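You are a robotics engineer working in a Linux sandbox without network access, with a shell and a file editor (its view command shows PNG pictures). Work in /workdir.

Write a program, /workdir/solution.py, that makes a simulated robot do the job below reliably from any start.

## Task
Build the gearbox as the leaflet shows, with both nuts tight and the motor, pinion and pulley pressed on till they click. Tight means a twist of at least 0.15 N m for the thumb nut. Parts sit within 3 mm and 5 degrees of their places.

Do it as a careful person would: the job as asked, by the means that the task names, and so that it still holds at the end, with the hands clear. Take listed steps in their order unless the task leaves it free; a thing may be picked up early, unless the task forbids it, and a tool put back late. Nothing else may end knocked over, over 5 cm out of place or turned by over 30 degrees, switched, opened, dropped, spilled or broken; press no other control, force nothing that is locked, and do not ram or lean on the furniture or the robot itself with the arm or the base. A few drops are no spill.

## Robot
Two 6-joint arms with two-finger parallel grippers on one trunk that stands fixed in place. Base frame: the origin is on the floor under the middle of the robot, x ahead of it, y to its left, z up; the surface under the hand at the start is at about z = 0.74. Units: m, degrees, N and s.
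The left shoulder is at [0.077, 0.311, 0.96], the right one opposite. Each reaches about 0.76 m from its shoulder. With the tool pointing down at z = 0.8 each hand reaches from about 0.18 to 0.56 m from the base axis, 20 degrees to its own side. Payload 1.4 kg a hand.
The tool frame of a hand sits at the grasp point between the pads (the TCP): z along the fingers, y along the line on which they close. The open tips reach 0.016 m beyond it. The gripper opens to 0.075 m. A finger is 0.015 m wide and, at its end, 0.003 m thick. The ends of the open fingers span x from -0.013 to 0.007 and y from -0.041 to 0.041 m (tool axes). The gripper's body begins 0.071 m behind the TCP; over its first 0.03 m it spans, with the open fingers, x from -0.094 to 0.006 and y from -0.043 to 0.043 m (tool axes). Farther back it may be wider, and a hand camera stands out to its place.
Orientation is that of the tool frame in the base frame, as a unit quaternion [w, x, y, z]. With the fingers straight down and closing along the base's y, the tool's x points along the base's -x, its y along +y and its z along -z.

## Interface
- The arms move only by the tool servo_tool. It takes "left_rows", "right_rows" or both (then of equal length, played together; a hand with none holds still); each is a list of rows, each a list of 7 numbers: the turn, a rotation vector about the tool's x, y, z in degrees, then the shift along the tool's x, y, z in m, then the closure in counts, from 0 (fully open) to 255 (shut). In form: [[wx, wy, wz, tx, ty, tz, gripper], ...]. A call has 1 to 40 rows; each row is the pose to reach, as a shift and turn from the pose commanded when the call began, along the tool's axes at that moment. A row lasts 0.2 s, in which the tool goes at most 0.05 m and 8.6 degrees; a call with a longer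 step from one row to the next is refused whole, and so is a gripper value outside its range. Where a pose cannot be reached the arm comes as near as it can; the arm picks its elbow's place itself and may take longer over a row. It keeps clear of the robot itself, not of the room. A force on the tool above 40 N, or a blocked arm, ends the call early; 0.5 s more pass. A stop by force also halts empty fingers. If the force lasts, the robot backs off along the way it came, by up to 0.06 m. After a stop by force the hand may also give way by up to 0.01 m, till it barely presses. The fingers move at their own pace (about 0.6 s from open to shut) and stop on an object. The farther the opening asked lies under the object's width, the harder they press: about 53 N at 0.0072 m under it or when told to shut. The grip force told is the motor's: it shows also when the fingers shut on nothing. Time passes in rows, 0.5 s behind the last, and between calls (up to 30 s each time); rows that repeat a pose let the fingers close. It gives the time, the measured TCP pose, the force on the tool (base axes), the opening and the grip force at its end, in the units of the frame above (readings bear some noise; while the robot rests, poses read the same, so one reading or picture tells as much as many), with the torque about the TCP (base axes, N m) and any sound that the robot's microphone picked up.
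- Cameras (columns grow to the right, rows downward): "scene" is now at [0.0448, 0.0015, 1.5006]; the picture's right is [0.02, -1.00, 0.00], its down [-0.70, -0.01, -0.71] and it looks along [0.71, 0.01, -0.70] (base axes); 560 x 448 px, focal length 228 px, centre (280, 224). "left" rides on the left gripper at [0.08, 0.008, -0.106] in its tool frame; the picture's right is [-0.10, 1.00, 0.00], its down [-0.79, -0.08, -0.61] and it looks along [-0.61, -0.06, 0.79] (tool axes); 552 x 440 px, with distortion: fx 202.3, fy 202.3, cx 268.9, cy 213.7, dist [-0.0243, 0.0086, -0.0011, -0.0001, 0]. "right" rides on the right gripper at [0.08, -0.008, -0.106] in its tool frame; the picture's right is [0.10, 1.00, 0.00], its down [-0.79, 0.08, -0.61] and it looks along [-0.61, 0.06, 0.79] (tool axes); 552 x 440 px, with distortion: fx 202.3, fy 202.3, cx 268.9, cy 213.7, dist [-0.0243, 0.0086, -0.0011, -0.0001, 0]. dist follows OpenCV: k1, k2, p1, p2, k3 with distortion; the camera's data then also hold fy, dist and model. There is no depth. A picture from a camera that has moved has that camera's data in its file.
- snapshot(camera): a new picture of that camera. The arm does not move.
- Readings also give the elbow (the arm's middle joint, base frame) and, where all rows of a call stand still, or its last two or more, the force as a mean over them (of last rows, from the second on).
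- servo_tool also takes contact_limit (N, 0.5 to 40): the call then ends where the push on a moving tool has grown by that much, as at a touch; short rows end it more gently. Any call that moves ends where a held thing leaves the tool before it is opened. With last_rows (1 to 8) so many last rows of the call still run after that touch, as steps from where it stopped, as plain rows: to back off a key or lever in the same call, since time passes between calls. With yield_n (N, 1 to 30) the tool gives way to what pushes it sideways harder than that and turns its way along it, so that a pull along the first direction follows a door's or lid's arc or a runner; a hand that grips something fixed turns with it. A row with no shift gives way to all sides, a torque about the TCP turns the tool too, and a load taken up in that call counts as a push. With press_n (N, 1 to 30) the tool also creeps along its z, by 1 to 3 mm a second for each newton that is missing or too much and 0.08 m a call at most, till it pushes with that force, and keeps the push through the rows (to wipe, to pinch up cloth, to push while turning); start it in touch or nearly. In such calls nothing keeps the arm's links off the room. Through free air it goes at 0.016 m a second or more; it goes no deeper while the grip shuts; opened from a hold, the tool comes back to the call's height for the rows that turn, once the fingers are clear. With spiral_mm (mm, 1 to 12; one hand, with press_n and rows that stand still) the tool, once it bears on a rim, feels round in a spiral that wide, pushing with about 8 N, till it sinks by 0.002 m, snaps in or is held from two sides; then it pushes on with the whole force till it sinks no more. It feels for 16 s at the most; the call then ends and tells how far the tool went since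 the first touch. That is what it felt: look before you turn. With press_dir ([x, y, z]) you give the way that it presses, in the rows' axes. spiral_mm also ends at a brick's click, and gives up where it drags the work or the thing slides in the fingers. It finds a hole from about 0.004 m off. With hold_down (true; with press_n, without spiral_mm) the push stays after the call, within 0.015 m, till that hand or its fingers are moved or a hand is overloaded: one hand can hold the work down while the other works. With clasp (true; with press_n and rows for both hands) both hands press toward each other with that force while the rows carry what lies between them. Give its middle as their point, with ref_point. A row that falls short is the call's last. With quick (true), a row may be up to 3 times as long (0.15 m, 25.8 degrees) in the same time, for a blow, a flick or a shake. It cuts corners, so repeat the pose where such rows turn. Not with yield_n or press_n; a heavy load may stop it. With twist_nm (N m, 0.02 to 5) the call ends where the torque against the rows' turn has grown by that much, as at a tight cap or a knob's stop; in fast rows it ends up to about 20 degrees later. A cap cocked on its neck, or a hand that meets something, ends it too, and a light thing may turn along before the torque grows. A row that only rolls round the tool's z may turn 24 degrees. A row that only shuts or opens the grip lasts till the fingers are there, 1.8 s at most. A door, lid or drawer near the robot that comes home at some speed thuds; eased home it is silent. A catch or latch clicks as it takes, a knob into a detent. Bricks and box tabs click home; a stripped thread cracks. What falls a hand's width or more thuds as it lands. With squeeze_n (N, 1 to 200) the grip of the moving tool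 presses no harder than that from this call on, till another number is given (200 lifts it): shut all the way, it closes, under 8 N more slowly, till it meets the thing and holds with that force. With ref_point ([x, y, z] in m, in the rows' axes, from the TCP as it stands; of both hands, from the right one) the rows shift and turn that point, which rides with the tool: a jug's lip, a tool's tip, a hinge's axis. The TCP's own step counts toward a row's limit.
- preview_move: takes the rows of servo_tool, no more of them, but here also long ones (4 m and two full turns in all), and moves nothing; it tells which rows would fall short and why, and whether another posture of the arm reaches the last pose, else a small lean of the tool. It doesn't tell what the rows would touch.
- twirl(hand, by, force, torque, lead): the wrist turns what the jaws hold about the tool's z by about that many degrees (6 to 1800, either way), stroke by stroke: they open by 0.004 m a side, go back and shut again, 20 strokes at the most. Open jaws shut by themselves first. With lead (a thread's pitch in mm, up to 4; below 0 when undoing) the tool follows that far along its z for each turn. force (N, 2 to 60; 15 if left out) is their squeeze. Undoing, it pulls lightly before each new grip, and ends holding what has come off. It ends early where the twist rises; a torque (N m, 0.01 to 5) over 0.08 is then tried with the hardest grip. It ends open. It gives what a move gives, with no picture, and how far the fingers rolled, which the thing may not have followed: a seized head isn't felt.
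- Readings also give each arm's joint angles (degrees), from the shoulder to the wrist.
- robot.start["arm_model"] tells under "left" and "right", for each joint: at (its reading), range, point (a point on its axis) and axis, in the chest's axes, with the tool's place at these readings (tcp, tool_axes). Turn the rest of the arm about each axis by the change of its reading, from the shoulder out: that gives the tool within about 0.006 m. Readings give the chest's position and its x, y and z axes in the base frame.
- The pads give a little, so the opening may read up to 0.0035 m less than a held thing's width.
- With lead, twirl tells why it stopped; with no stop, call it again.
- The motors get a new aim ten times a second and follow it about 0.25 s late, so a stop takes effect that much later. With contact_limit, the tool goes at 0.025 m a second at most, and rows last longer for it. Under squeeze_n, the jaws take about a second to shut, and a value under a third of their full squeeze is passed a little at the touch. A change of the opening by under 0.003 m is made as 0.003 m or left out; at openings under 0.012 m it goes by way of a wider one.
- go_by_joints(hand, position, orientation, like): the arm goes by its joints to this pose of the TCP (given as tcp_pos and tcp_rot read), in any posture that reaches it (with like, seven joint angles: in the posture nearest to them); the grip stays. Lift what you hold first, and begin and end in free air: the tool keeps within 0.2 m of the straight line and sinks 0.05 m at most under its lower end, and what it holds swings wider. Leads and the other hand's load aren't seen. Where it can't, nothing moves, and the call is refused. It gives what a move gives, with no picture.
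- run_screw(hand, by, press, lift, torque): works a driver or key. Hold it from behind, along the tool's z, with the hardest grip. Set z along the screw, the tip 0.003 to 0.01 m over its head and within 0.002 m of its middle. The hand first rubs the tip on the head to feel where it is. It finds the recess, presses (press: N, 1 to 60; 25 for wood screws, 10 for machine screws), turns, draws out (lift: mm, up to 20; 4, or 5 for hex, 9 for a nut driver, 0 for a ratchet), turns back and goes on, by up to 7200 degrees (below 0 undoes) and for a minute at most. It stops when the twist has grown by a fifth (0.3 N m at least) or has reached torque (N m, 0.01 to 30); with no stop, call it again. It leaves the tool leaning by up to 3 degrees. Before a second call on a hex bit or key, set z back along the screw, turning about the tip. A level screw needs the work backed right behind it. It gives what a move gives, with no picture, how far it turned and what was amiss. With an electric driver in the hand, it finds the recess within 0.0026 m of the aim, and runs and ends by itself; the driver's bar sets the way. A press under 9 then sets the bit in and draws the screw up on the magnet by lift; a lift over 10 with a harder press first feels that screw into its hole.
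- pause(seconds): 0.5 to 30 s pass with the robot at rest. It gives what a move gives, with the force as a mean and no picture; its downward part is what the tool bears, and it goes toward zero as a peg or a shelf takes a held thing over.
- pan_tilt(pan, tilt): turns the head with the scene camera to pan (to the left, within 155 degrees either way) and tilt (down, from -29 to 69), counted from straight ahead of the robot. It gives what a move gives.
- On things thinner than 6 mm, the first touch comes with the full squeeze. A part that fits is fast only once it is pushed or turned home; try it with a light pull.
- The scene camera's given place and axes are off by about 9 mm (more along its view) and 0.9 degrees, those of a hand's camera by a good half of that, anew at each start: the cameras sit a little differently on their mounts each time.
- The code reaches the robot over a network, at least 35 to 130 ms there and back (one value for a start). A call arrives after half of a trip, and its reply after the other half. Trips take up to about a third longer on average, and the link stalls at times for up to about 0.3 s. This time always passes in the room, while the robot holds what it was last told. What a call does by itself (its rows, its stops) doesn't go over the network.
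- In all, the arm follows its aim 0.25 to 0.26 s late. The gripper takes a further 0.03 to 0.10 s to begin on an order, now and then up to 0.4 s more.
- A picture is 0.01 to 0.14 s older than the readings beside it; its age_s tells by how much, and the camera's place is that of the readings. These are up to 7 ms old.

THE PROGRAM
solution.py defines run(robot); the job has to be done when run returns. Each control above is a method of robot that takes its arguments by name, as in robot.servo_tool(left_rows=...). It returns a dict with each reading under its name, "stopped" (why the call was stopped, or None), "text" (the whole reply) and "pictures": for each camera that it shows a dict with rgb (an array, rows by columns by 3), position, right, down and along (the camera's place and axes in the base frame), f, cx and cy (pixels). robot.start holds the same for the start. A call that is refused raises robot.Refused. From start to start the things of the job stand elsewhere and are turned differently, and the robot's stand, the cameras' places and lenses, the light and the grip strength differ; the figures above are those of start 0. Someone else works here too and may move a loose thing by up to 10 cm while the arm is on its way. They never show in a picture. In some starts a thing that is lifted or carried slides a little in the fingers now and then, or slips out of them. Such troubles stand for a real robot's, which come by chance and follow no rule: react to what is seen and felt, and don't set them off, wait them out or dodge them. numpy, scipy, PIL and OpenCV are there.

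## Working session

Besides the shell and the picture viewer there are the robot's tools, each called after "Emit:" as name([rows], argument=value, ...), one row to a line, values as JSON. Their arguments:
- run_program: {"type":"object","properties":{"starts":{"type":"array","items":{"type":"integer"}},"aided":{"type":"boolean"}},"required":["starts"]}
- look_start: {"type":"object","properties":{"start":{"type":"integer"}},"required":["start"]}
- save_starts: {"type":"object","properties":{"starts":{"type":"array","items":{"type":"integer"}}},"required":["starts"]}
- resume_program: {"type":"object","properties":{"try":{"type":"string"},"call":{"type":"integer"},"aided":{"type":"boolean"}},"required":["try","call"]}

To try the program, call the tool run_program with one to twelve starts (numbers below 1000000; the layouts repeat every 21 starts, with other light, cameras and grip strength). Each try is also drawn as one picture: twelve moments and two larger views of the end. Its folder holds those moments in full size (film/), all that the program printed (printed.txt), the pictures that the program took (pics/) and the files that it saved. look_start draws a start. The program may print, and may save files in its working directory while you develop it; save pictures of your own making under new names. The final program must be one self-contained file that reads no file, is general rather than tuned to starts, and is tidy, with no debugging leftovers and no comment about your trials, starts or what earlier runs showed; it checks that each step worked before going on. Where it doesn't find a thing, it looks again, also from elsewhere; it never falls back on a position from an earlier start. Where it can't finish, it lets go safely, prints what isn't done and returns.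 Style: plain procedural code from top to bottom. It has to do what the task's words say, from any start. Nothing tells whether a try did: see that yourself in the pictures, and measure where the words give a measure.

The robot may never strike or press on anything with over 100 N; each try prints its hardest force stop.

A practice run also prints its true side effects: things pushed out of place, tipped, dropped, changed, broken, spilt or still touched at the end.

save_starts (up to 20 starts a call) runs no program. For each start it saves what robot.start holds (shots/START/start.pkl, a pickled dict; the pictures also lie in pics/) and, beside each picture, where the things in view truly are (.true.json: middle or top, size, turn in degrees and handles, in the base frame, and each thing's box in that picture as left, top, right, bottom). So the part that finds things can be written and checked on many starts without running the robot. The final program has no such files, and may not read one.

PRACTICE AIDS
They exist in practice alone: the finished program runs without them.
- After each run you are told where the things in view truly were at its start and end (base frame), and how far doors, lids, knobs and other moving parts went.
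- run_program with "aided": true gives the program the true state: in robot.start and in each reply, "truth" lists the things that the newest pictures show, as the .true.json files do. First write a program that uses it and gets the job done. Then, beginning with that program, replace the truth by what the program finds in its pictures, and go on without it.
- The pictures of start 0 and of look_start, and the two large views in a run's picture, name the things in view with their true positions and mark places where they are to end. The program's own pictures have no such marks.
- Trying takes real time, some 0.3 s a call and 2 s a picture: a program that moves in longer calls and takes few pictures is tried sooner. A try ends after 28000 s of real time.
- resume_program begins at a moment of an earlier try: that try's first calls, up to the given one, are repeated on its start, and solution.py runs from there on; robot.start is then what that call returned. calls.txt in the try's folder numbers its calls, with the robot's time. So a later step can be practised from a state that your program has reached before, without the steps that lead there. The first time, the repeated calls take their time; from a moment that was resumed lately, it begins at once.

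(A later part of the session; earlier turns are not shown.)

```bash
cd /workdir; for k in 1 6 8 3 9; do echo == $k; sed -n '/nut on/,$p' runs/012_start$k/dev.txt | grep -E "turned|open|back |sweep" | sed -E 's/lead \[([^]]*)\]/L[\1]/; s/  +/ /g' | awk '/turned/{printf "%s", $0; next} /open/{print " ||", $0; next} {next}' | sed -E 's/\[[0-9]+ [0-9]+ [0-9]+\] open/open/; s/turned //; s/gap //' | cut -c1-250 | tail -12; done
```

```text
== 1
[170 328 1537] 7 sq 14 head -89.8 [ 0.15 -1.01 2.26] F [-8.5, 0.2, -1.8] M [0.04, 0.0, 0.07] L[-0.38 0.67 -1.04 1.14 -0.49 -0.73] 22.2 14.0 || open [ 0.07 -0.06 2.95] [ 0.85 72. ] err [ 0.65 -0.01 -0.05] tilt 0 yaw -78.0
[175 342 1613] 8 sq 14 head -90.1 [ 0.52 -0.94 2.59] F [0.2, -2.3, 0.5] M [0.02, -0.08, 0.05] L[-0.3 0.59 -0.75 0.76 -0.22 -0.24] 22.2 14.6 || open [-0.09 -0.04 2.51] [ 0.79 72. ] err [0.46 0. 0.51] tilt 0 yaw 136.0
[180 356 1686] 9 sq 14 head -90.2 [-0.03 -1.15 1.61] F [-11.5, -0.2, -2.4] M [0.0, -0.09, 0.07] L[-0.38 0.6 -0.84 0.74 -0.31 -0.15] 22.5 13.2 || open [ 0.03 -0.05 2.04] [ 0.74 72. ] err [ 0.58 -0.01 0.04] tilt 0 yaw -11.0
[185 370 1769] 10 sq 14 head -90.0 [ 0.78 -0.76 1.23] F [-8.5, -0.7, -2.4] M [0.01, -0.01, 0.07] L[-0.34 0.58 -0.78 0.87 -0.4 -0.31] 22.5 13.7 || open [ 0.1 -0.06 1.72] [ 0.76 71. ] err [-0.32 -0.02 0.72] tilt 0 yaw -157.0
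[191 384 1855] 11 sq 14 head -90.0 [0.68 0.19 0.07] F [-7.9, 0.1, 0.3] M [0.0, -0.02, 0.09] L[-0.09 0.45 -0.57 0.78 -0.47 -0.16] 22.8 12.3 || open [ 0.1 -0.08 1.12] [ 0.75 72. ] err [-0.32 -0.03 0.12] tilt 0 yaw 59.0
[196 398 1927] 12 sq 14 head -90.0 [-0.19 -1.29 0.16] F [-9.7, 0.0, -1.3] M [-0.03, 0.0, -0.02] L[-0.39 0.66 -0.98 0.93 -0.34 -0.44] 22.8 10.3 || open [-0.1 -0.07 0.78] [ 0.76 67. ] err [ 0.46 -0.02 -0.22] tilt 0 yaw -84.0
[201 411 2023] 13 sq 14 head -89.8 [ 0.03 -0.8 -0.38] F [-9.5, -0.5, 0.8] M [0.0, -0.01, 0.06] L[-0.37 0.7 -1.08 1.06 -0.44 -0.65] 22.5 8.5 || open [-0.1 -0.03 0.49] [ 0.7 73. ] err [0.45 0.01 0.49] tilt 0 yaw 134.0
[206 425 2125] 14 sq 14 head -89.8 [ 1.57 -0.5 -0.18] F [-0.9, -0.8, -1.8] M [0.08, -0.02, 0.2] L[-0.29 0.09 0.18 0.17 -0.38 -0.64] 22.5 12.8 || open [ 0.57 -0.09 0.02] [ 0.57 72. ] err [ 0.16 -0.06 0.02] tilt 0 yaw -11.0
[211 439 2225] 15 sq 14 head -89.6 [-0.49 2.2 -2.8 ] F [-11.4, -0.2, -1.2] M [-0.07, -0.04, 0.12] L[-0.19 0.29 -0.46 0.31 -0.99 -0.6 ] 22.5 12.8 || open [ 0.27 0.04 -4.05] [ 0.58 59. ] err [-0.15 0.1 -4.05] tilt 0 yaw -15.0
[217 453 2372] 16 sq 14 head -89.4 [ 0.14 -0.54 -4.71] F [-9.4, 0.2, -0.2] M [0.06, 0.0, 0.24] L[-0.15 0.89 -1.3 1.49 -0.49 -1.08] 22.8 15.0 || open [ 0.22 0.02 -4.5 ] [ 0.59 44. ] err [-0.19 0.08 -4.5 ] tilt 0 yaw -125.0
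[222 467 2511] 17 sq 25 head -88.9 [ 0.34 1.37 -4.41] F [-8.9, -0.6, -1.5] M [-0.02, 0.05, 0.25] L[-0.17 0.77 -0.83 0.81 -0.7 -1.52] 22.5 23.0 || open [ 0.51 -0.03 -4.25] [ 0.59 41. ] err [-0.88 0.02 -4.25] tilt 0 yaw -125.0
[227 477 2614] 18 sq 25 head 17.7 [-10.82 -2.3 -11.85] F [0.1, -0.8, 0.3] M [-0.05, -0.03, -0.05] L[0. 0. 0. 0. 0. 0.] 0.0 14.1 || open [ 0.04 -0.09 -11.2 ] [ 0.16 25. ] err [ -1.38 -0.03 -11.2 ] tilt 0 yaw -126.0
== 6
[152 284 1369] 7 sq 14 head -34.7 [-0.48 0.1 2.99] F [-2.0, -0.8, -0.3] M [0.11, -0.06, 0.06] L[ 0.28 0.7 -0.76 0.69 0.29 0.67] 22.6 11.1 || open [-0.1 -0.22 3.07] [ 0.91 77. ] err [0.48 0.62 0.07] tilt 0 yaw -14.0
[157 297 1436] 8 sq 14 head -34.8 [-0.48 0.48 2.88] F [-7.0, -5.3, -1.7] M [0.06, 0.06, 0.01] L[ 0.23 0.96 -1.24 1.07 0.25 0.5 ] 22.4 11.1 || open [-0.11 -0.28 2.71] [ 0.94 77. ] err [ 0.46 0.55 -0.29] tilt 0 yaw -139.0
[162 310 1505] 9 sq 14 head -34.9 [-0.89 -0.03 2.38] F [-8.7, -7.0, -1.0] M [0.12, -0.02, 0.03] L[ 0.26 0.83 -0.99 0.72 0.25 0.36] 22.2 15.6 || open [-0.05 -0.23 2.47] [ 0.93 75. ] err [0.53 0.6 0.47] tilt 0 yaw 98.0
[167 323 1580] 10 sq 14 head -35.0 [-0.73 0.64 1.83] F [-5.8, -4.1, -1.1] M [0.0, -0.03, 0.01] L[ 0.21 0.83 -1.07 0.89 0.27 0.26] 22.2 15.8 || open [-0.06 -0.22 2.14] [ 0.96 75. ] err [0.51 0.61 0.14] tilt 0 yaw -23.0
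[173 337 1658] 11 sq 14 head -34.7 [-0.95 0.38 0.5 ] F [-11.2, -9.0, -1.0] M [0.19, -0.1, 0.05] L[ 0.17 1.14 -1.67 1.37 0.47 0.65] 22.6 15.3 || open [-0.01 -0.28 1.74] [ 0.96 75. ] err [ 0.57 0.54 -0.26] tilt 0 yaw -147.0
[178 350 1742] 12 sq 14 head -34.8 [-0.56 0.52 1.42] F [-0.9, -2.1, -0.8] M [0.01, 0.01, 0.07] L[ 0.25 0.96 -1.26 1.11 0.33 0.53] 22.7 12.8 || open [-0.04 -0.21 1.47] [ 0.93 75. ] err [0.52 0.61 0.47] tilt 0 yaw 90.0
[183 363 1825] 13 sq 14 head -34.9 [-0.28 0.32 0.87] F [-8.5, -6.9, -2.3] M [0.05, 0.08, 0.06] L[ 0.2 0.84 -1.13 1.02 0.1 0.36] 22.9 12.5 || open [-0.12 -0.27 1.08] [ 0.94 77. ] err [0.44 0.55 0.08] tilt 0 yaw -35.0
[188 376 1894] 14 sq 14 head -34.7 [-0.84 0.79 0.99] F [-2.4, -2.0, 0.5] M [-0.03, 0.05, 0.07] L[ 0.22 0.93 -1.14 0.96 0.36 0.59] 22.7 15.3 || open [-0.02 -0.17 0.79] [ 0.86 78. ] err [ 0.56 0.66 -0.21] tilt 0 yaw -160.0
[193 389 1982] 15 sq 14 head -34.9 [-0.5 0.71 0.21] F [-3.7, -3.6, -0.6] M [0.0, 0.0, 0.04] L[ 0.22 0.66 -0.73 0.68 0.29 0.32] 22.6 10.7 || open [-0.05 -0.19 0.42] [ 0.91 77. ] err [0.51 0.63 0.42] tilt 0 yaw 74.0
[199 402 2081] 16 sq 14 head -35.0 [-0.54 0.52 -1.11] F [-9.6, -5.9, -0.7] M [-0.01, -0.01, 0.1] L[ 0.27 0.59 -0.54 0.47 0.59 0.27] 22.4 10.5 || open [-0.02 -0.27 0.03] [ 0.86 77. ] err [0.54 0.55 0.03] tilt 0 yaw -50.0
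[204 415 2184] 17 sq 14 head -34.5 [-3.89 2.53 -1.64] F [-9.5, -6.4, -0.6] M [0.05, 0.03, 0.12] L[ 0.17 0.52 -0.48 0.06 1.17 0.51] 22.6 10.2 || open [ 0.02 -0.24 -0.04] [ 0.89 74. ] err [ 0.57 0.58 -0.04] tilt 0 yaw -110.0
[209 428 2282] 18 sq 14 head -34.6 [-0.71 0.38 -1.39] F [-10.4, -7.9, 0.5] M [0.13, -0.09, 0.15] L[ 0.25 0.88 -1.35 1.24 0.35 0.69] 22.6 11.8 || open [-0.03 -0.27 -0.16] [ 0.86 76. ] err [ 0.53 0.55 -0.16] tilt 0 yaw -111.0
== 8
[173 313 1549] 9 sq 14 head -34.8 [0.2 0.56 2.46] F [-7.3, -6.0, -1.9] M [0.06, 0.02, 0.08] L[ 0.14 0.99 -1.28 1.26 0.28 0.27] 22.4 11.1 || open [-0.01 -0.14 2.39] [ 0.96 71. ] err [-0.39 -0.92 0.39] tilt 0 yaw 39.0
[178 325 1606] 10 sq 14 head -34.9 [0.32 0.66 1.91] F [-9.0, -7.0, -1.8] M [0.04, -0.1, 0.1] L[ 0.17 1.01 -1.38 1.38 0.3 0.23] 22.4 14.1 || open [ 0.05 -0.08 2.05] [ 0.96 72. ] err [-0.33 -0.85 0.05] tilt 0 yaw -83.0
[184 337 1672] 11 sq 14 head -34.9 [-0.76 0.53 1.15] F [-8.3, -6.6, -2.3] M [0.01, 0.01, 0.04] L[ 0.18 0.63 -0.51 0.41 0.9 0.17] 22.5 15.3 || open [ 0.08 -0.06 1.61] [ 0.92 72. ] err [-0.32 -0.82 -0.39] tilt 0 yaw 153.0
[189 349 1742] 12 sq 14 head -35.0 [-0.58 0.42 1.03] F [-7.6, -6.5, -1.6] M [0.14, -0.06, 0.11] L[ 0.21 0.52 -0.37 0.32 0.53 0.08] 22.8 13.0 || open [ 0.01 -0.14 1.28] [ 0.92 71. ] err [ 0.62 -0.9 0.28] tilt 0 yaw 29.0
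[194 361 1817] 13 sq 14 head -34.8 [0.02 0.17 0.64] F [-9.1, -7.1, -1.1] M [0.15, -0.09, 0.11] L[ 0.28 0.51 -0.37 0.47 0.54 0.33] 23.0 12.3 || open [ 0.01 -0.11 0.92] [ 0.92 72. ] err [ 0.61 -0.86 -0.08] tilt 0 yaw -95.0
[199 373 1891] 14 sq 14 head -34.9 [0.06 0.45 0.1 ] F [-8.7, -7.9, -1.8] M [0.09, -0.06, 0.09] L[ 0.18 0.57 -0.57 0.66 0.34 0.23] 22.7 10.7 || open [ 0.03 -0.09 0.62] [ 0.94 71. ] err [ 0.63 -0.84 -0.38] tilt 0 yaw 139.0
[204 385 1954] 15 sq 14 head -34.6 [ 0.14 -0.07 0.25] F [-8.2, -5.2, -0.3] M [-0.01, 0.04, 0.06] L[ 0.4 0.87 -0.98 0.99 0.86 0.62] 22.5 9.1 || open [-0.02 -0.12 0.31] [ 0.9 72. ] err [ 0.57 -0.88 0.31] tilt 0 yaw 14.0
[210 397 2038] 16 sq 14 head -34.4 [-0.33 0.03 -0.67] F [-5.4, -4.9, -0.3] M [0.0, 0.06, 0.04] L[ 0.17 1.25 -1.81 1.56 0.55 0.7 ] 22.3 16.1 || open [-0.01 -0.14 -0.04] [ 0.94 71. ] err [ 0.57 -0.89 -0.04] tilt 0 yaw -110.0
[215 409 2127] 17 sq 14 head -34.7 [-0.66 0.79 -1.29] F [-0.6, -1.7, -1.1] M [0.07, 0.01, 0.11] L[ 0.23 0.46 -0.39 0.44 0.69 0.38] 22.5 10.2 || open [-0.04 -0.14 -0.4 ] [ 0.95 58. ] err [ 0.54 -0.87 -0.4 ] tilt 0 yaw -172.0
[220 420 2212] 18 sq 25 head -33.8 [-1.78 1.44 -1.64] F [-8.1, -6.6, -1.2] M [0.03, -0.01, 0.19] L[ 0.17 0.9 -1.2 1.09 0.96 1.24] 22.4 21.1 || open [-0.06 -0.16 -0.42] [ 0.84 58. ] err [ 0.5 -0.88 -0.42] tilt 0 yaw -175.0
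[225 432 2308] 19 sq 53 head -31.1 [-3.23 2.05 0.35] F [2.5, 0.2, 0.6] M [0.03, -0.04, 0.84] L[ 0.04 0.71 -0.32 0.5 1.32 4.15] 22.5 53.6 || open [-0.12 -0.15 -0.27] [ 0.9 67. ] err [ 0.45 -0.87 -0.27] tilt 0 yaw 146.0
[230 443 2398] 20 sq 53 head -32.5 [-6.16 2.88 -0.15] F [-3.0, -2.5, -0.1] M [-0.04, 0.17, 0.28] L[-0.13 1.19 -1.3 0.5 1.28 2.38] 21.4 46.1 || open [-0.02 -0.09 -0.16] [ 0.91 67. ] err [ 0.56 0.19 -0.16] tilt 0 yaw 143.0
== 3
[114 222 982] 5 sq 14 head -89.8 [-0.1 0.55 3.25] F [-11.2, -1.1, 0.3] M [0.04, -0.1, 0.1] L[-0.21 0.66 -0.52 0.45 -0.28 -0.42] 22.8 12.6 || open [-0.27 0.02 3.8 ] [ 0.94 34. ] err [ 0.48 -1.03 0.8 ] tilt 0 yaw 117.0
[120 236 1052] 6 sq 14 head -89.8 [-0.04 1. 3.69] F [-9.7, -0.1, -0.1] M [0.15, 0.04, 0.06] L[-0.12 0.75 -0.62 0.51 -0.16 -0.39] 23.0 10.9 || open [-0.19 0.02 3.43] [ 0.91 33. ] err [ 0.55 -1.02 0.43] tilt 0 yaw -27.0
[125 249 1122] 7 sq 14 head -89.7 [-0.28 1.04 2.2 ] F [-9.1, -1.5, 0.7] M [0.04, 0.04, 0.04] L[-0.12 0.96 -1.21 1.09 -0.2 -0.56] 22.5 9.9 || open [-0.36 0.01 3.07] [ 0.94 35. ] err [ 0.36 -1.03 0.07] tilt 0 yaw -170.0
[130 263 1189] 8 sq 14 head -90.2 [-0.26 1.35 2.32] F [1.5, 0.2, -0.4] M [-0.05, -0.05, -0.01] L[-0.13 0.51 -0.15 -0.17 -0.26 0.16] 22.3 14.9 || open [-0.27 0.01 2.64] [ 0.95 39. ] err [ 0.44 -1.03 0.64] tilt 0 yaw 45.0
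[135 276 1256] 9 sq 14 head -89.5 [-0.33 1.02 1.66] F [-8.5, -0.3, 0.8] M [0.04, 0.12, 0.06] L[-0.22 1.05 -1.2 1.1 -0.5 -0.9 ] 22.4 14.5 || open [-0.26 0.01 2.16] [ 0.95 38. ] err [ 0.45 -1.03 0.16] tilt 0 yaw -101.0
[140 290 1308] 10 sq 14 head -89.8 [-0.42 0.81 1.51] F [-9.5, -1.2, -0.2] M [0.03, -0.05, 0.03] L[-0.15 0.68 -0.51 0.33 -0.16 -0.44] 22.5 16.1 || open [-0.29 0.02 1.8 ] [ 0.91 32. ] err [ 0.41 -1.02 0.8 ] tilt 0 yaw 114.0
[146 303 1365] 11 sq 14 head -89.8 [-0.09 0.98 1.29] F [-9.0, -0.9, -0.6] M [0.11, -0.01, 0.03] L[-0.17 0.85 -0.82 0.78 -0.4 -0.57] 23.0 11.6 || open [-0.19 0.01 1.4 ] [ 0.92 38. ] err [ 0.5 -1.03 0.4 ] tilt 0 yaw -31.0
[151 317 1425] 12 sq 14 head -90.0 [-0.27 0.49 0.15] F [-11.4, 0.8, 0.1] M [0.0, -0.01, 0.07] L[-0.24 0.56 -0.35 0.22 -0.35 -0.14] 23.0 9.4 || open [-0.29 0.01 0.87] [ 0.91 35. ] err [ 0.39 -1.04 -0.13] tilt 0 yaw -175.0
[156 330 1482] 13 sq 14 head -89.9 [-0.12 0.69 -0.2 ] F [-8.6, 0.5, 1.0] M [-0.03, 0.03, 0.06] L[-0.27 0.72 -0.57 0.47 -0.51 -0.43] 22.5 8.8 || open [-0.23 0. 0.51] [ 1. 36.] err [ 0.45 -1.04 0.51] tilt 0 yaw 42.0
[161 344 1540] 14 sq 14 head -89.4 [-0.17 1.23 -0.62] F [-9.4, -1.6, 0.3] M [0.07, 0.09, 0.24] L[-0.14 0.88 -0.98 0.95 -0.32 -0.91] 22.7 11.2 || open [ 0.02 -0. 0.1 ] [ 0.91 33. ] err [-0.3 -1.05 0.1 ] tilt 0 yaw -100.0
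[166 357 1592] 15 sq 14 head -89.3 [-0.45 2.33 -1.23] F [-9.5, -0.2, -0.2] M [0.13, 0.02, 0.2] L[-0.05 0.53 -0.26 0.14 -0.47 -0.94] 22.7 10.6 || open [ 0.07 -0.02 0.02] [ 0.97 30. ] err [-0.23 -1.06 0.02] tilt 0 yaw -100.0
[172 370 1656] 16 sq 14 head -89.7 [-0.8 2.68 -1.85] F [-8.5, -0.3, -0.2] M [0.06, -0.04, 0.16] L[-0.05 0.44 -0.06 -0.2 -0.65 -0.54] 22.7 9.7 || open [-0.13 -0.03 0.08] [ 0.84 31. ] err [ 0.55 -1.08 0.08] tilt 0 yaw -99.0
== 9
[126 223 1100] 6 sq 14 head -34.9 [-0.6 0.12 3.76] F [-3.3, -2.2, 0.5] M [0.09, -0.05, 0.02] L[ 0.17 0.31 0.46 -0.56 0.69 0.42] 22.8 12.1 || open [ 0.02 -0.13 3.47] [ 0.94 51. ] err [-0.11 -1.11 -0.53] tilt 0 yaw 83.0
[131 235 1168] 7 sq 14 head -35.0 [0.38 0.52 3.52] F [3.1, 1.6, 0.4] M [0.08, -0.01, 0.03] L[ 0.2 0.63 -0.19 0.19 0.35 0.3 ] 22.8 10.4 || open [ 0.04 -0.03 3.13] [ 0.96 50. ] err [-0.1 -1.01 0.13] tilt 0 yaw -43.0
[136 247 1225] 8 sq 14 head -35.1 [ 0.05 -0.29 2.51] F [-10.5, -6.3, -0.5] M [0.18, -0.11, 0.05] L[ 0.21 0.73 -0.55 0.37 0.24 0.3 ] 22.4 9.7 || open [ 0.03 -0.12 2.64] [ 0.94 51. ] err [ 0.88 -1.09 -0.36] tilt 0 yaw -169.0
[141 260 1284] 9 sq 14 head -34.8 [-0.55 0.09 2.21] F [-7.3, -5.7, 0.7] M [0.08, 0.01, 0.06] L[ 0.2 1.09 -1.19 0.84 0.42 0.55] 22.4 15.5 || open [ 0.01 -0.12 2.33] [ 0.93 54. ] err [ 0.84 -1.08 0.33] tilt 0 yaw 68.0
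[146 272 1352] 10 sq 14 head -34.8 [0.6 0.25 1.56] F [-7.1, -4.7, 0.5] M [0.06, 0.0, 0.07] L[ 0.16 0.87 -0.9 0.9 0.17 0.62] 22.4 14.5 || open [ 0.1 -0.07 2.1 ] [ 1. 56.] err [-0.06 -1.04 0.1 ] tilt 0 yaw -53.0
[152 285 1413] 11 sq 14 head -34.6 [-0.44 0.06 0.68] F [-7.9, -6.6, 0.4] M [0.06, 0.01, 0.06] L[ 0.13 0.93 -0.95 0.76 0.58 0.7 ] 22.4 14.8 || open [ 0.06 -0.07 1.7 ] [ 0.96 53. ] err [-0.11 -1.03 -0.3 ] tilt 0 yaw -174.0
[157 297 1465] 12 sq 14 head -35.1 [-0.05 -0.25 1.27] F [-2.7, -2.3, -0.1] M [0.09, 0.07, 0.08] L[ 0.21 1.03 -1.1 0.78 0.26 0.26] 22.4 15.2 || open [ 0.03 -0.12 1.33] [ 0.96 54. ] err [ 0.86 -1.08 0.33] tilt 0 yaw 64.0
[162 309 1525] 13 sq 14 head -35.0 [-0.17 0.05 0.37] F [-4.5, -3.7, -0.5] M [0.06, 0.03, 0.05] L[ 0.15 1.2 -1.57 1.25 0.17 0.37] 22.8 16.0 || open [ 0.06 -0.11 0.92] [ 0.98 52. ] err [ 0.89 -1.07 -0.08] tilt 0 yaw -60.0
[167 322 1584] 14 sq 14 head -34.9 [-0.14 0.09 0.19] F [-10.6, -7.7, 0.5] M [0.1, 0.04, 0.08] L[ 0.2 0.81 -0.72 0.55 0.33 0.39] 22.8 11.8 || open [ 0.01 -0.18 0.58] [ 1. 53.] err [ 0.82 -1.14 -0.42] tilt 0 yaw 175.0
[172 334 1645] 15 sq 14 head -34.9 [-0.26 -0.13 0.37] F [-4.5, -3.4, -1.4] M [0.08, -0.02, 0.06] L[ 0.26 0.92 -0.8 0.53 0.46 0.49] 22.4 14.7 || open [ 0. -0.11 0.29] [ 0.95 56. ] err [ 0.81 -1.05 0.29] tilt 0 yaw 49.0
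[178 346 1714] 16 sq 14 head -34.9 [-0.57 0.72 -0.43] F [-5.7, -3.4, -0.4] M [0.05, 0.07, 0.08] L[ 0.02 1.15 -1.31 0.95 0.4 0.24] 22.4 10.5 || open [ 0.01 -0.14 0.05] [ 0.93 56. ] err [ 0.8 -0.09 0.05] tilt 0 yaw -77.0
[183 359 1797] 17 sq 14 head -34.3 [-2.56 0.59 -1.19] F [-9.6, -5.8, 0.5] M [0.09, -0.01, 0.21] L[ 0.13 0.86 -0.8 0.28 0.71 0.98] 22.4 12.3 || open [ 0.01 -0.21 -0.28] [ 1. 50.] err [ 0.79 -0.16 -0.28] tilt 0 yaw -135.0
```

```bash
cd /workdir; ls runs/012_start8; cat runs/012_start8/printed.txt | head; for k in 0 2; do echo == $k; sed -n '/===== bridge/,$p' runs/012_start$k/dev.txt | grep -v "look failed" | sed -E 's/  +/ /g' | cut -c1-200 | head -32; done
```

```text
calls.txt
dev.txt
film
film.png
log.pkl
pics
printed.txt
solution.py
== 0
[60 98 416] ===== bridge right 45 89.99999999999999 90
[62 106 431] watch (array([-37.79, 192.16, 103.46]), np.float64(35.0))
[67 113 449] unseen right [('short spacer', 0.2, 20.0), ('yellow gear', 0.02, 61.0)]
[67 113 449] settle [-3.55 -1.43 -3.44]
[68 116 461] settle [-4.71 -2.38 -0.95]
[69 117 477] settle [ 2.15 1.22 -1.03]
[70 119 491] settle [-0.23 1.35 -0.29]
[70 119 491] pick [99.9 2.38 9.9 ] off [ 0.23 -1.35 0.29]
[71 120 502] gap 20.9 52.7
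[74 126 521] watch (array([-37.79, 192.16, 103.46]), np.float64(35.0))
[75 126 523] unseen right [('motor', 0.32, 50.0), ('pinion', 0.19, 27.0), ('blue gear', 0.19, 70.0), ('second sleeve', 0.29, 59.0)]
[76 126 528] held [0, 1] [3.14 0.73 3.36] tilt [1.76 1.62] yaw -0.7 in hand [ 4.21 0.68 13.94] 45.0 err [-10.05 -7.73 -9.14] tilt 2 yaw -91.0
[76 126 528] settle [-3.44 -1.12 16.34]
[77 129 539] settle [-1.97 1.21 1.73]
[78 130 547] settle [-0.36 0.3 2.22]
[80 134 563] down [ 0.44 1.5 16.81] F [-0.6, -0.3, 3.2] M [0.03, 0.07, -0.05] lead [-0.1 0.91 0.19 -0.13 -0.24 -0.21] gap 20.9 52.9
[81 137 595] wiggle [-1.69 -0.78 14.47] F [0.7, 0.9, 3.1] M [0.03, 0.11, -0.04] lead [ 0.02 1.14 0.89 2.19 0.87 -0.01] gap 21.1 52.4
[83 137 603] held [1, 1] [-0.23 -0.37 16.13] tilt [ 1.4 -0.11] yaw 0.0 in hand [ 3.99 0.8 13.86] 44.7 err [-0.45 -5.92 -0.37] tilt 3 yaw -90.0
[84 141 631] wiggle [-0.15 0.2 15.84] F [1.3, 0.8, 3.3] M [-0.04, 0.06, -0.06] lead [0.01 1.27 0.85 2.69 0.83 0.15] gap 21.1 52.9
[86 141 640] held [1, 1] [ 0.73 -0.96 16.06] tilt [ 0.48 -0.17] yaw -0.1 in hand [ 3.94 0.83 13.86] 44.6 err [-0.54 -5.53 -0.44] tilt 2 yaw -90.0
[87 145 678] wiggle [ 0.37 -0.08 15.85] F [-3.3, -2.2, 2.2] M [0.09, -0.05, 0.04] lead [0.03 1.28 0.78 2.84 0.72 0.37] gap 21.1 52.7
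[88 146 689] watch (array([-37.79, 192.16, 103.46]), np.float64(35.0))
[90 146 694] held [1, 1] [-0.18 -1.62 18.32] tilt [0.55 0.11] yaw -0.3 in hand [ 4. 0.84 13.79] 44.5 err [-0.46 -6.19 -0.18] tilt 2 yaw -90.0
[90 146 694] settle [0.11 1.58 1.63]
[91 148 699] settle [-0.71 0.63 -1.31]
[92 150 704] settle [0.41 0.31 1.14]
[93 152 715] down [ 0.99 0.42 15.9 ] F [-0.7, 0.3, 2.7] M [-0.16, 0.1, -0.09] lead [-0.13 0.88 0.34 -0.55 -0.39 -0.23] gap 20.9 52.9
[94 155 746] wiggle [-1.74 0.78 15.11] F [-1.7, -0.6, 2.5] M [0.11, 0.07, 0.04] lead [-0.08 1.25 0.89 2.42 0.91 -0.03] gap 20.9 52.5
[96 155 755] held [1, 1] [-1.46 1.28 16.18] tilt [ 0.5 -0.1] yaw 0.2 in hand [ 3.9 0.85 13.87] 44.5 err [ 0.25 -6.3 -0.32] tilt 2 yaw -90.0
[97 159 790] wiggle [-0.34 0.64 15.86] F [0.4, 0.2, 3.6] M [0.02, 0.08, 0.04] lead [-0.04 1.31 0.65 3. 0.79 0.33] gap 20.9 53.0
[99 159 798] held [1, 1] [-0.72 1.14 16.07] tilt [-0.01 -0.22] yaw 0.3 in hand [ 3.88 0.86 13.9 ] 44.4 err [-0.04 -6.46 -0.43] tilt 1 yaw -90.0
[100 163 832] wiggle [-0.62 0.47 16.45] F [-1.0, -0.9, 2.2] M [0.08, -0.02, 0.07] lead [-0.06 1.51 0.39 3.23 0.74 0.23] gap 20.9 53.0
== 2
[66 116 444] ===== bridge right 45 89.99999999999999 90
[68 125 460] watch (array([-48.03, 192.46, 107.88]), np.float64(35.0))
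[73 131 476] settle [ 1.16 -0.15 -3.75]
[74 133 481] settle [-0.53 -0.33 -0.6 ]
[74 133 481] pick [99.97 2.7 9.9 ] off [0.53 0.33 0.6 ]
[75 134 489] gap 20.9 59.5
[78 139 508] watch (array([-48.03, 192.46, 107.88]), np.float64(35.0))
[80 139 523] unseen left [('bridge', 0.2, 49.0)]
[80 139 523] refit left bridge [ 0.18 49. ] [ 0.32 -0. -0.15]
[80 139 524] refit left bridge [ 0.18 49. ] [-1.2 -0. 1.39]
[80 139 524] held [1, -1] [21.82 6.94 36.18] tilt [-2.7 -1.12] yaw -0.5 in hand [ 3.74 0.86 16.96] 44.9 err [14.48 8.23 20.67] tilt 0 yaw -90.0
[80 139 524] settle [-21.1 -6.7 -15.77]
[81 144 547] settle [ -9.27 -4.31 -14.53]
[82 145 561] settle [ -3.84 -2.32 -12.76]
[84 150 600] down [ 9.74 7.75 20.44] F [0.6, -1.3, 9.8] M [0.03, -0.2, -0.16] lead [0.51 3.95 2.52 6.71 1.16 1.22] gap 19.1 60.2
[85 153 636] wiggle [ 5.5 2.26 19.68] F [2.2, 2.3, 2.9] M [-0.18, -0.13, 0.14] lead [-0.18 1.01 1.03 4.66 0.11 1.68] gap 4.1 60.0
[86 153 641] unseen right [('motor', 0.24, 50.0), ('pinion', 0.11, 27.0), ('long spacer', 0.0, 30.0), ('blue gear', 0.11, 72.0), ('white gear', 0.08, 60.0), ('first sleeve', 0.0, 28.0), ('second sleev
[87 153 659] unseen left [('first sleeve', 0.03, 61.0)]
[87 153 659] refit left bridge [ 0.61 44. ] [1.27 0.01 0.5 ]
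[87 153 659] held [0, 1] [ 6.24 0.92 18.31] tilt [-2.35 1.06] yaw 0.2 in hand [ 5.07 0.87 17.37] 45.9 err [12.91 3.31 8.8 ] tilt 69 yaw -88.0
[88 159 718] wiggle [ 5.64 0.79 18.96] F [0.8, 0.7, 2.4] M [-0.23, -0.08, 0.11] lead [-0.22 1.32 0.63 4.45 -0.39 1.31] gap 4.1 59.9
[89 159 722] unseen right [('motor', 0.18, 49.0), ('pinion', 0.11, 27.0), ('long spacer', 0.03, 30.0), ('blue gear', 0.11, 70.0), ('white gear', 0.15, 53.0), ('first sleeve', 0.0, 25.0), ('second slee
[90 159 742] unseen left [('first sleeve', 0.0, 61.0)]
[90 159 742] held [0, 1] [ 5.67 1.01 19.32] tilt [-2.27 -0.03] yaw 0.3 in hand [ 4.9 0.87 17.38] 45.4 err [12.35 3.35 8.82] tilt 69 yaw -88.0
[91 164 787] wiggle [ 3.91 0.28 16.87] F [-1.3, 0.1, 1.3] M [0.02, -0.19, 0.11] lead [0.01 0.91 0.9 3.93 0.43 1.14] gap 4.1 59.8
[92 166 805] watch (array([-48.03, 192.46, 107.88]), np.float64(35.0))
[93 166 809] unseen right [('motor', 0.2, 49.0), ('pinion', 0.07, 27.0), ('long spacer', 0.0, 23.0), ('blue gear', 0.13, 70.0), ('white gear', 0.19, 57.0), ('first sleeve', 0.0, 26.0), ('second sleeve
[94 166 827] unseen left [('first sleeve', 0.0, 61.0)]
[94 166 827] held [0, 0] [ 3.13 1.79 18.21] tilt [-1.37 0.1 ] yaw 0.4 in hand [ 4.9 0.87 17.38] 45.4 err [10.84 5.14 8.71] tilt 70 yaw -89.0
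[94 166 827] settle [-2.84 -1.78 1.88]
[95 170 857] settle [-3.42 -0.59 1.37]
[96 172 875] settle [-2.04 -1.45 0.05]
```

```bash
cd /workdir; python3 dev/m2.py 012_start0 3 1 None 65 67 69 73 74 75
```

```text
(no output)
```

View /tmp/a.png

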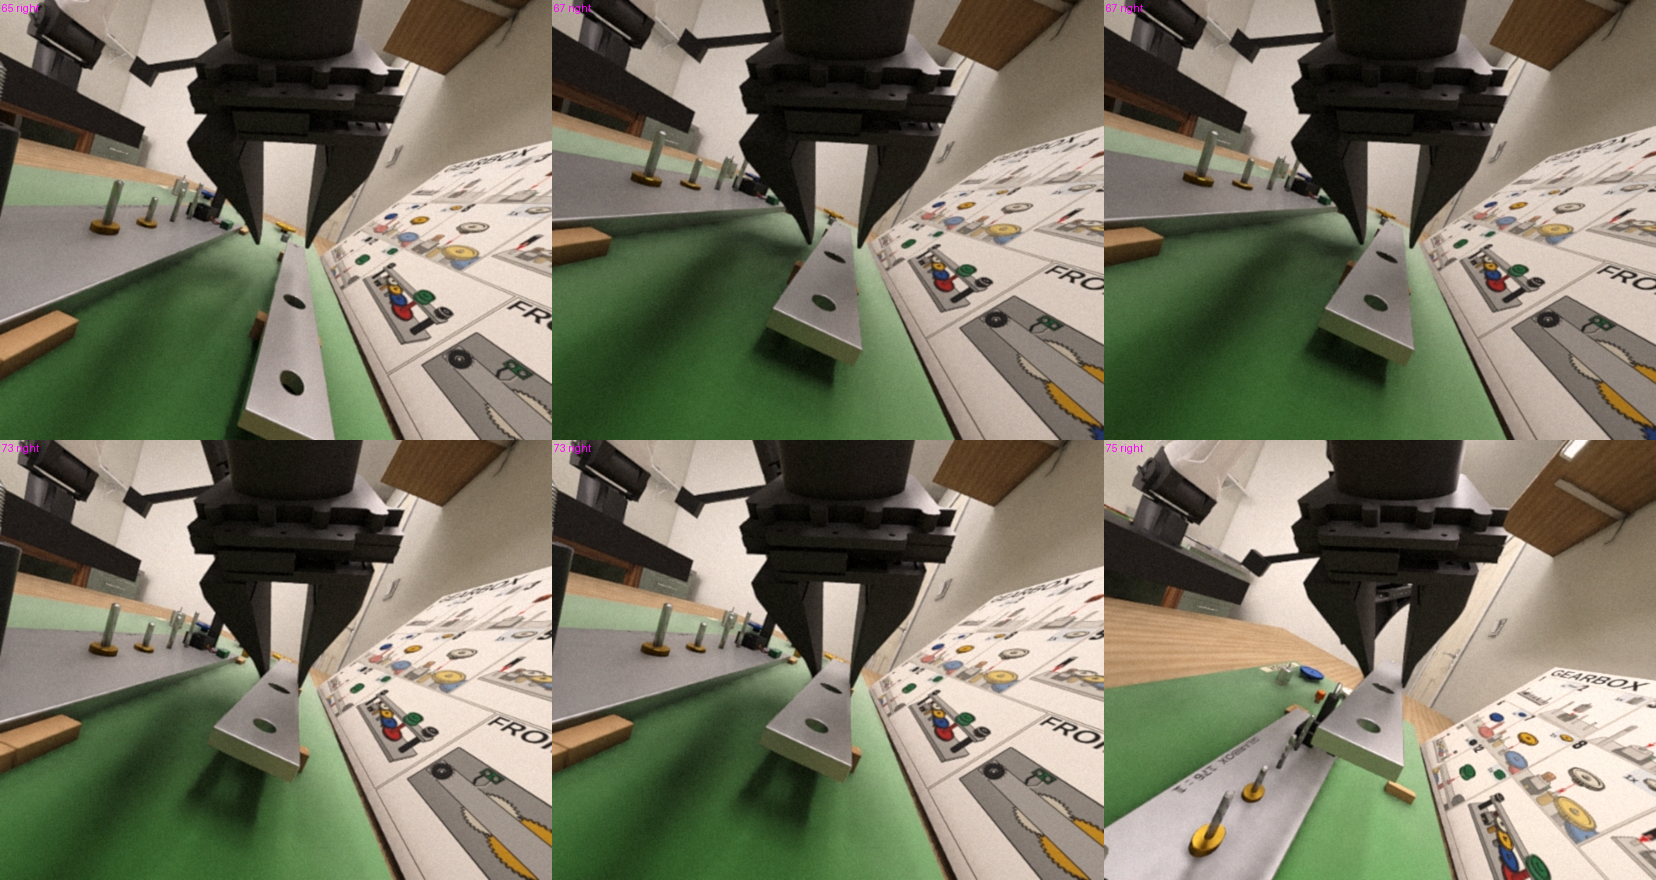

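```bash
cd /workdir; cat dev/replay.py; cat dev/mock.py
```

```text
# replay.py RUN : replays a run's own solution.py on its log, dumping the state after each look
import sys,glob,pickle,os,numpy as np
from PIL import Image
d=glob.glob(f'/workdir/runs/{sys.argv[1]}*')[0]
L=[];f=open(d+'/log.pkl','rb')
while True:
    try:L.append(pickle.load(f))
    except EOFError:break
os.makedirs('/tmp/rp'+sys.argv[1],exist_ok=True);os.chdir('/tmp/rp'+sys.argv[1])
G={'__name__':'x'};exec(compile(open(d+'/solution.py').read(),'sol','exec'),G)
files={c:sorted(glob.glob(f'{d}/pics/*_{c}.png'),key=lambda f:int(os.path.basename(f).split('_')[0]))[1:] for c in('left','right','scene')}
class R:
    class Refused(Exception):pass
    start=L[0][2];i=0;last=None
    def __getattr__(s,n):
        def f(**k):
            R.i+=1;m,kk,r,_=L[R.i];assert m==n,(R.i,m,n)
            r=dict(r)
            if 'pictures' in r:
                for c in list(r['pictures']):
                    R.last=files[c].pop(0);r['pictures']={c:dict(r['pictures'][c],rgb=np.array(Image.open(R.last).convert('RGB')))}
            return r
        return f
out=[];look=G['look']
def look2(h):
    v=look(h)
    out.append(dict(i=R.i+1,hand=h,file=R.last,pic=L[R.i][2]['pictures'][h],eye=v['eye'],poses={n:G['where'](n) for n in G['frames']},parents={n:f['parent'] for n,f in G['frames'].items()}))
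    return v
G['look']=look2
try:G['run'](R())
except Exception as e:print(repr(e))
pickle.dump(out,open(d+'/views.pkl','wb'));print(len(out))
# mock.py START [trouble ...] : runs /workdir/solution.py on a crude kinematic stand-in, to catch errors in the logic
import os,sys
os.environ['SRC']='a-f'
import numpy as np,pickle,glob,cv2,time
from PIL import Image
src=''.join(open(f).read() for f in sorted(glob.glob('/workdir/src/[a-f]_*.py')));exec(src)
exec(open('/workdir/dev/common.py').read().split('def truth')[0])
k=int(sys.argv[1]);TR=sys.argv[2:];rng=np.random.default_rng(k)
start=pickle.load(open(f'/workdir/shots/{k}/start.pkl','rb'));B=pose((-550,-25,-765))
P={n:pose(TRUE[n]) for n in TRUE};PL=pose((-5,2.5,0));held={};clicked=set()
A={}
for h in HANDS:
    set_up_arm(h,start);q=backward(h,read_pose(h,start),np.radians(start[h+'_joint angles'])[JOINTS])[0]
    m=inverse(read_pose(h,start))@camera_pose(start['pictures'][h])
    A[h]=dict(q=q,aim=q.copy(),err=np.radians(rng.normal(0,1.3,6)),gap=75.,mount=m,tm=m@pose(rng.normal(0,2,3),turn(np.radians(rng.normal(0,.3,3)))))
def tool(h): return B@forward(h,A[h]['q']+A[h]['err'])[0]
def seatp(n): return PL@pose((0,PARTS[n]['y'],PARTS[n]['seat']))
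def pin_of(n):
    return seatp(n) if 'nut' not in n and 'sleeve' not in n else min((seatp(m) for m in PARTS if m[-3:]==n[-3:]),key=lambda s:np.linalg.norm(s[:2,3]-P[n][:2,3]))
def rgb(stuff,top):
    a,b,l=COLOURS.get(stuff,COLOURS['finger'])[top];v=np.exp([a,0,b]);v=v/v.mean()*115*np.exp(l);return np.clip(v-12,0,255)
def render(pic,eye):
    v=dict(focal=np.array([pic['f'],pic.get('fy',pic['f'])]),centre=np.array([pic['cx'],pic['cy']]),lens=np.array(pic.get('dist',np.zeros(5)),float))
    sol=[('b',pose(),s) for s in BO]+[('p',PL,s) for s in PLS]+[(n,P[n],s) for n in P for s in SHAPES[n]]
    for h in HANDS:
        T=tool(h);sol+=[(h,T,s) for s in PALM[h]]+[(h,T@pose((0,sd*A[h]['gap']/2,0)),s) for sd in(-1,1) for s in FI[sd]]
    H,W=pic['rgb'].shape[:2];key=(H,W,pic['f'])
    if key not in RAYS: RAYS[key]=rays(v,pose(),np.argwhere(np.ones((H,W)))[:,::-1]*1.)
    d,hit,nor=cast(eye[:3,3],RAYS[key]@eye[:3,:3].T,sol)
    tab=np.array([[rgb(s['stuff'],t) for t in(0,1)] for _,_,s in sol]+[[rgb('room',0)]*2])
    im=tab[hit,(nor[:,2]>.7)*1].reshape(H,W,3)
    return np.clip(cv2.GaussianBlur(im,(0,0),.7)+rng.normal(0,1.5,im.shape),0,255).astype(np.uint8)
RAYS={};BO=board();PLS=plate();PALM={h:palm(SIDE[h]) for h in HANDS};FI={s:finger(s) for s in(-1,1)}
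S=dict(clock=0,heard=None,on={},z={})
def drop(n,lying=False):
    s=pin_of(n)
    if S['on'].get(n):
        z=S['z'].get(n,s[2,3]) if 'nut' in n else s[2,3] if n in clicked or not PARTS[n].get('pressed') else P[n][2,3]
        P[n]=pose((*s[:2,3],z))@yawed(heading_of(P[n]));return
    R=P[n][:3,:3];yaw=heading_of(P[n])
    rest=pose(rotation=turn((np.pi/2,0,0))) if lying or R[2,2]<.6 else pose()
    if R[2,2]<.6: yaw=np.degrees(np.arctan2(R[0,2],-R[1,2]))
    if R[2,2]<-.6: rest=pose(rotation=turn((np.pi,0,0)))
    x,y=P[n][:2,3];g=8 if abs(x+5)<35 and abs(y-2.5)<107 else 10 if n=='bridge' and abs(x-100)<14 else 0
    P[n]=pose((x,y,g-carried(rest,corners_of(n))[:,2].min()))@yawed(yaw)@rest
def step(h,goal,closure):
    a=A[h];a['aim']=backward(h,goal,a['aim'])[0]
    a['q']=np.clip(a['q'],a['aim']-DRAG,a['aim']+DRAG);want=75*(1-closure/255);stop=None
    if h in held:
        n,loc=held[h];T=tool(h)@loc;s=pin_of(n);off=T[:3,3]-s[:3,3];ent=PARTS[n]['entry'];fix=np.zeros(3)
        if T[2,3]>ent+.2: S['on'][n]=False
        if T[2,3]<ent and np.hypot(*off[:2])<.8: S['on'][n]=True
        if S['on'].get(n):
            fix[:2]=-off[:2];floor=s[2,3]
            if PARTS[n].get('pressed') and n not in clicked:
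                if T[2,3]<floor-2.5: clicked.add(n);S['heard']='snap'
                else: floor+=3
            if 'nut' in n:
                dy=(heading_of(T)-heading_of(P[n])+180)%360-180
                S['z'][n]=floor=np.clip(S['z'].get(n,ent-3)+dy/360*3,s[2,3],ent-3);fix[2]=floor-T[2,3]
            else: fix[2]=max(0,floor-T[2,3])
        elif np.hypot(*off[:2])<6: fix[2]=max(0,ent-T[2,3])
        else: fix[2]=max(0,-carried(T,corners_of(n))[:,2].min())
        for it in range(3 if fix.any() else 0):
            tw=forward(h,a['q']+a['err'])[1];now=(tool(h)@loc)[:3,3]
            if not it: tgt=now+fix
            J=(tw[:3]-cross_matrix(now+(550,25,765))@tw[3:])[fix!=0];W=np.diag(1/STIFFNESS)
            a['q']=a['q']+W@J.T@np.linalg.solve(J@W@J.T,(tgt-now)[fix!=0])
        P[n]=tool(h)@loc
        far=np.linalg.norm(P[n][:2,3]-S['from'][:2])
        for t in list(TR):
            kind,who=t.split(':')[:2]
            if who==n and far>30 and kind in('slide','drop','topple','flip'):
                TR.remove(t);print('MOCK',t)
                if kind=='slide': held[h]=n,pose((2,0,3),turn((0,.14,0)))@loc
                else:
                    del held[h];a['gap']=0;stop='the held thing left the tool'
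                    if kind=='flip': P[n]=P[n]@pose(rotation=turn((np.pi,0,0)))
                    if len(t.split(':'))>2: x,y,yaw=eval(t.split(':')[2]);P[n]=pose((x,y,0))@yawed(yaw)@(pose(rotation=turn((np.pi,0,0))) if kind=='flip' else pose())
                    drop(n,kind=='topple')
        if h in held and want>a['gap']+1: del held[h];drop(n)
    if h not in held:
        T=tool(h)
        if want<a['gap']:
            for n in P:
                c=carried(inverse(T)@P[n],np.vstack([s['ribs'] for s in SHAPES[n]]+[np.linspace(s['corners'],s['corners']*(1,1,0)+UP*s['middle'][2],4).reshape(-1,3) for s in SHAPES[n]]))
                m=(c[:,2]<16)&(c[:,2]>-6)&(c[:,0]<7)&(c[:,0]>-4.3-(16-c[:,2])*.9)&(abs(c[:,1])<a['gap']/2+1)
                if m.sum()>1 and np.ptp(c[m,1])>max(want,4):
                    loc=inverse(T)@P[n];loc[1,3]-=(c[m,1].max()+c[m,1].min())/2;held[h]=n,loc;a['gap']=np.ptp(c[m,1])-1.5;S['from']=P[n][:3,3].copy();break
        if h not in held: a['gap']=want
        for t in list(TR):
            kind,who=t.split(':')[:2]
            if kind=='move' and np.linalg.norm(T[:3,3]-P[who][:3,3])<70:
                TR.remove(t);print('MOCK',t);x,y,yaw=eval(t.split(':')[2]);P[who]=pose((x,y,0))@yawed(yaw);drop(who)
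    # collisions of the hand
    T=tool(h);hs=[(h,T,s) for s in PALM[h]]+[(h,T@pose((0,sd*(a['gap']/2+1),0)),s) for sd in(-1,1) for s in FI[sd]]
    if T[2,3]<110:
        rest=[('b',pose(),s) for s in BO]+[('p',PL,s) for s in PLS]+[(n,P[n],s) for n in P for s in SHAPES[n] if n!=held.get(h,[0])[0]]
        c=clearance(hs,rest,0)
        if c<-.7 and S['clock']>S.get('hit',0)+5: S['hit']=S['clock'];print('MOCK hit %s %.1f'%(h,c),{x[0] for x in rest if clearance(hs,[x],0)<-.7},'at %.0f'%S['clock'])
    return stop
def reply(stop=None,pics={}):
    r=dict(clock=S['clock'],stopped=stop,text='',pictures=pics)
    if S['heard']: r['heard']=S['heard'];S['heard']=None
    for h in HANDS:
        T=forward(h,A[h]['q'])[0]
        r.update({h+'_tcp_pos':(T[:3,3]/1000).tolist(),h+'_tcp_rot':np.roll(Rotation.from_matrix(T[:3,:3]).as_quat(),1).tolist(),h+'_ft_force':[0,0,0],h+'_moment':[0,0,0],h+'_finger_gap':A[h]['gap']/1000,h+'_finger_force':0,h+'_joint angles':np.degrees(np.insert(A[h]['q'],2,0)).tolist()})
    if pics: r['truth']=[dict(name=TN.get(n,n),centre=((carried(P[n],(0,0,height_of(n)/2))+(550,25,765))/1000).tolist(),tilt=round(np.degrees(np.arccos(min(1,P[n][2,2])))),yaw=round(heading_of(P[n]))) for n in P]
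    return r
class R:
    class Refused(Exception):pass
    start=start
    def pan_tilt(s,**k): return reply()
    def pause(s,**k): return reply()
    def go_by_joints(s,hand,position,orientation,like):
        a=A[hand];a['aim']=np.radians(like)[JOINTS];step(hand,forward(hand,a['aim'])[0],255*(1-a['gap']/75)+30*(hand in held));S['clock']+=2;return reply()
    def servo_tool(s,**k):
        stop=None;c0={h:forward(h,A[h]['aim'])[0] for h in HANDS}
        rows={h:k[h+'_rows'] for h in HANDS if h+'_rows' in k};n=len(list(rows.values())[0]);assert 1<=n<=40
        for i in range(n):
            for h in rows:
                w=rows[h][i];g=c0[h]@pose(np.array(w[3:6])*1000,turn(np.radians(w[:3])));assert 0<=w[6]<=255
                u=rows[h][i-1] if i else [0]*7;assert row_count(pose(np.array(u[3:6])*1000,turn(np.radians(u[:3]))),inverse(c0[h])@g,50,8.6)<=(3 if k.get('quick') else 1)
                stop=stop or step(h,g,w[6])
            S['clock']+=.2
            if stop: break
        S['clock']+=.5;return reply(stop)
    def snapshot(s,camera):
        pic=dict(start['pictures'][camera])
        if camera=='scene': eye=B@camera_pose(pic)
        else:
            T=forward(camera,A[camera]['q'])[0]@A[camera]['mount'];eye=tool(camera)@A[camera]['tm']
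            pic.update(position=(T[:3,3]/1000).tolist(),right=T[:3,0].tolist(),down=T[:3,1].tolist(),along=T[:3,2].tolist())
        pic['rgb']=render(pic,eye);Image.fromarray(pic['rgb']).save('last_%s.png'%camera);return reply(None,{camera:pic})
os.makedirs(f'/tmp/mock{k}',exist_ok=True);os.chdir(f'/tmp/mock{k}')
G={'__name__':'x'};exec(compile(open('/workdir/solution.py').read(),'/workdir/solution.py','exec'),G)
t=time.time();G['run'](R());print('clock %.0f real %.0f'%(S['clock'],time.time()-t))
for n in P: print(n,(P[n][:3,3]-pin_of(n)[:3,3]).round(1),end='; ')
```

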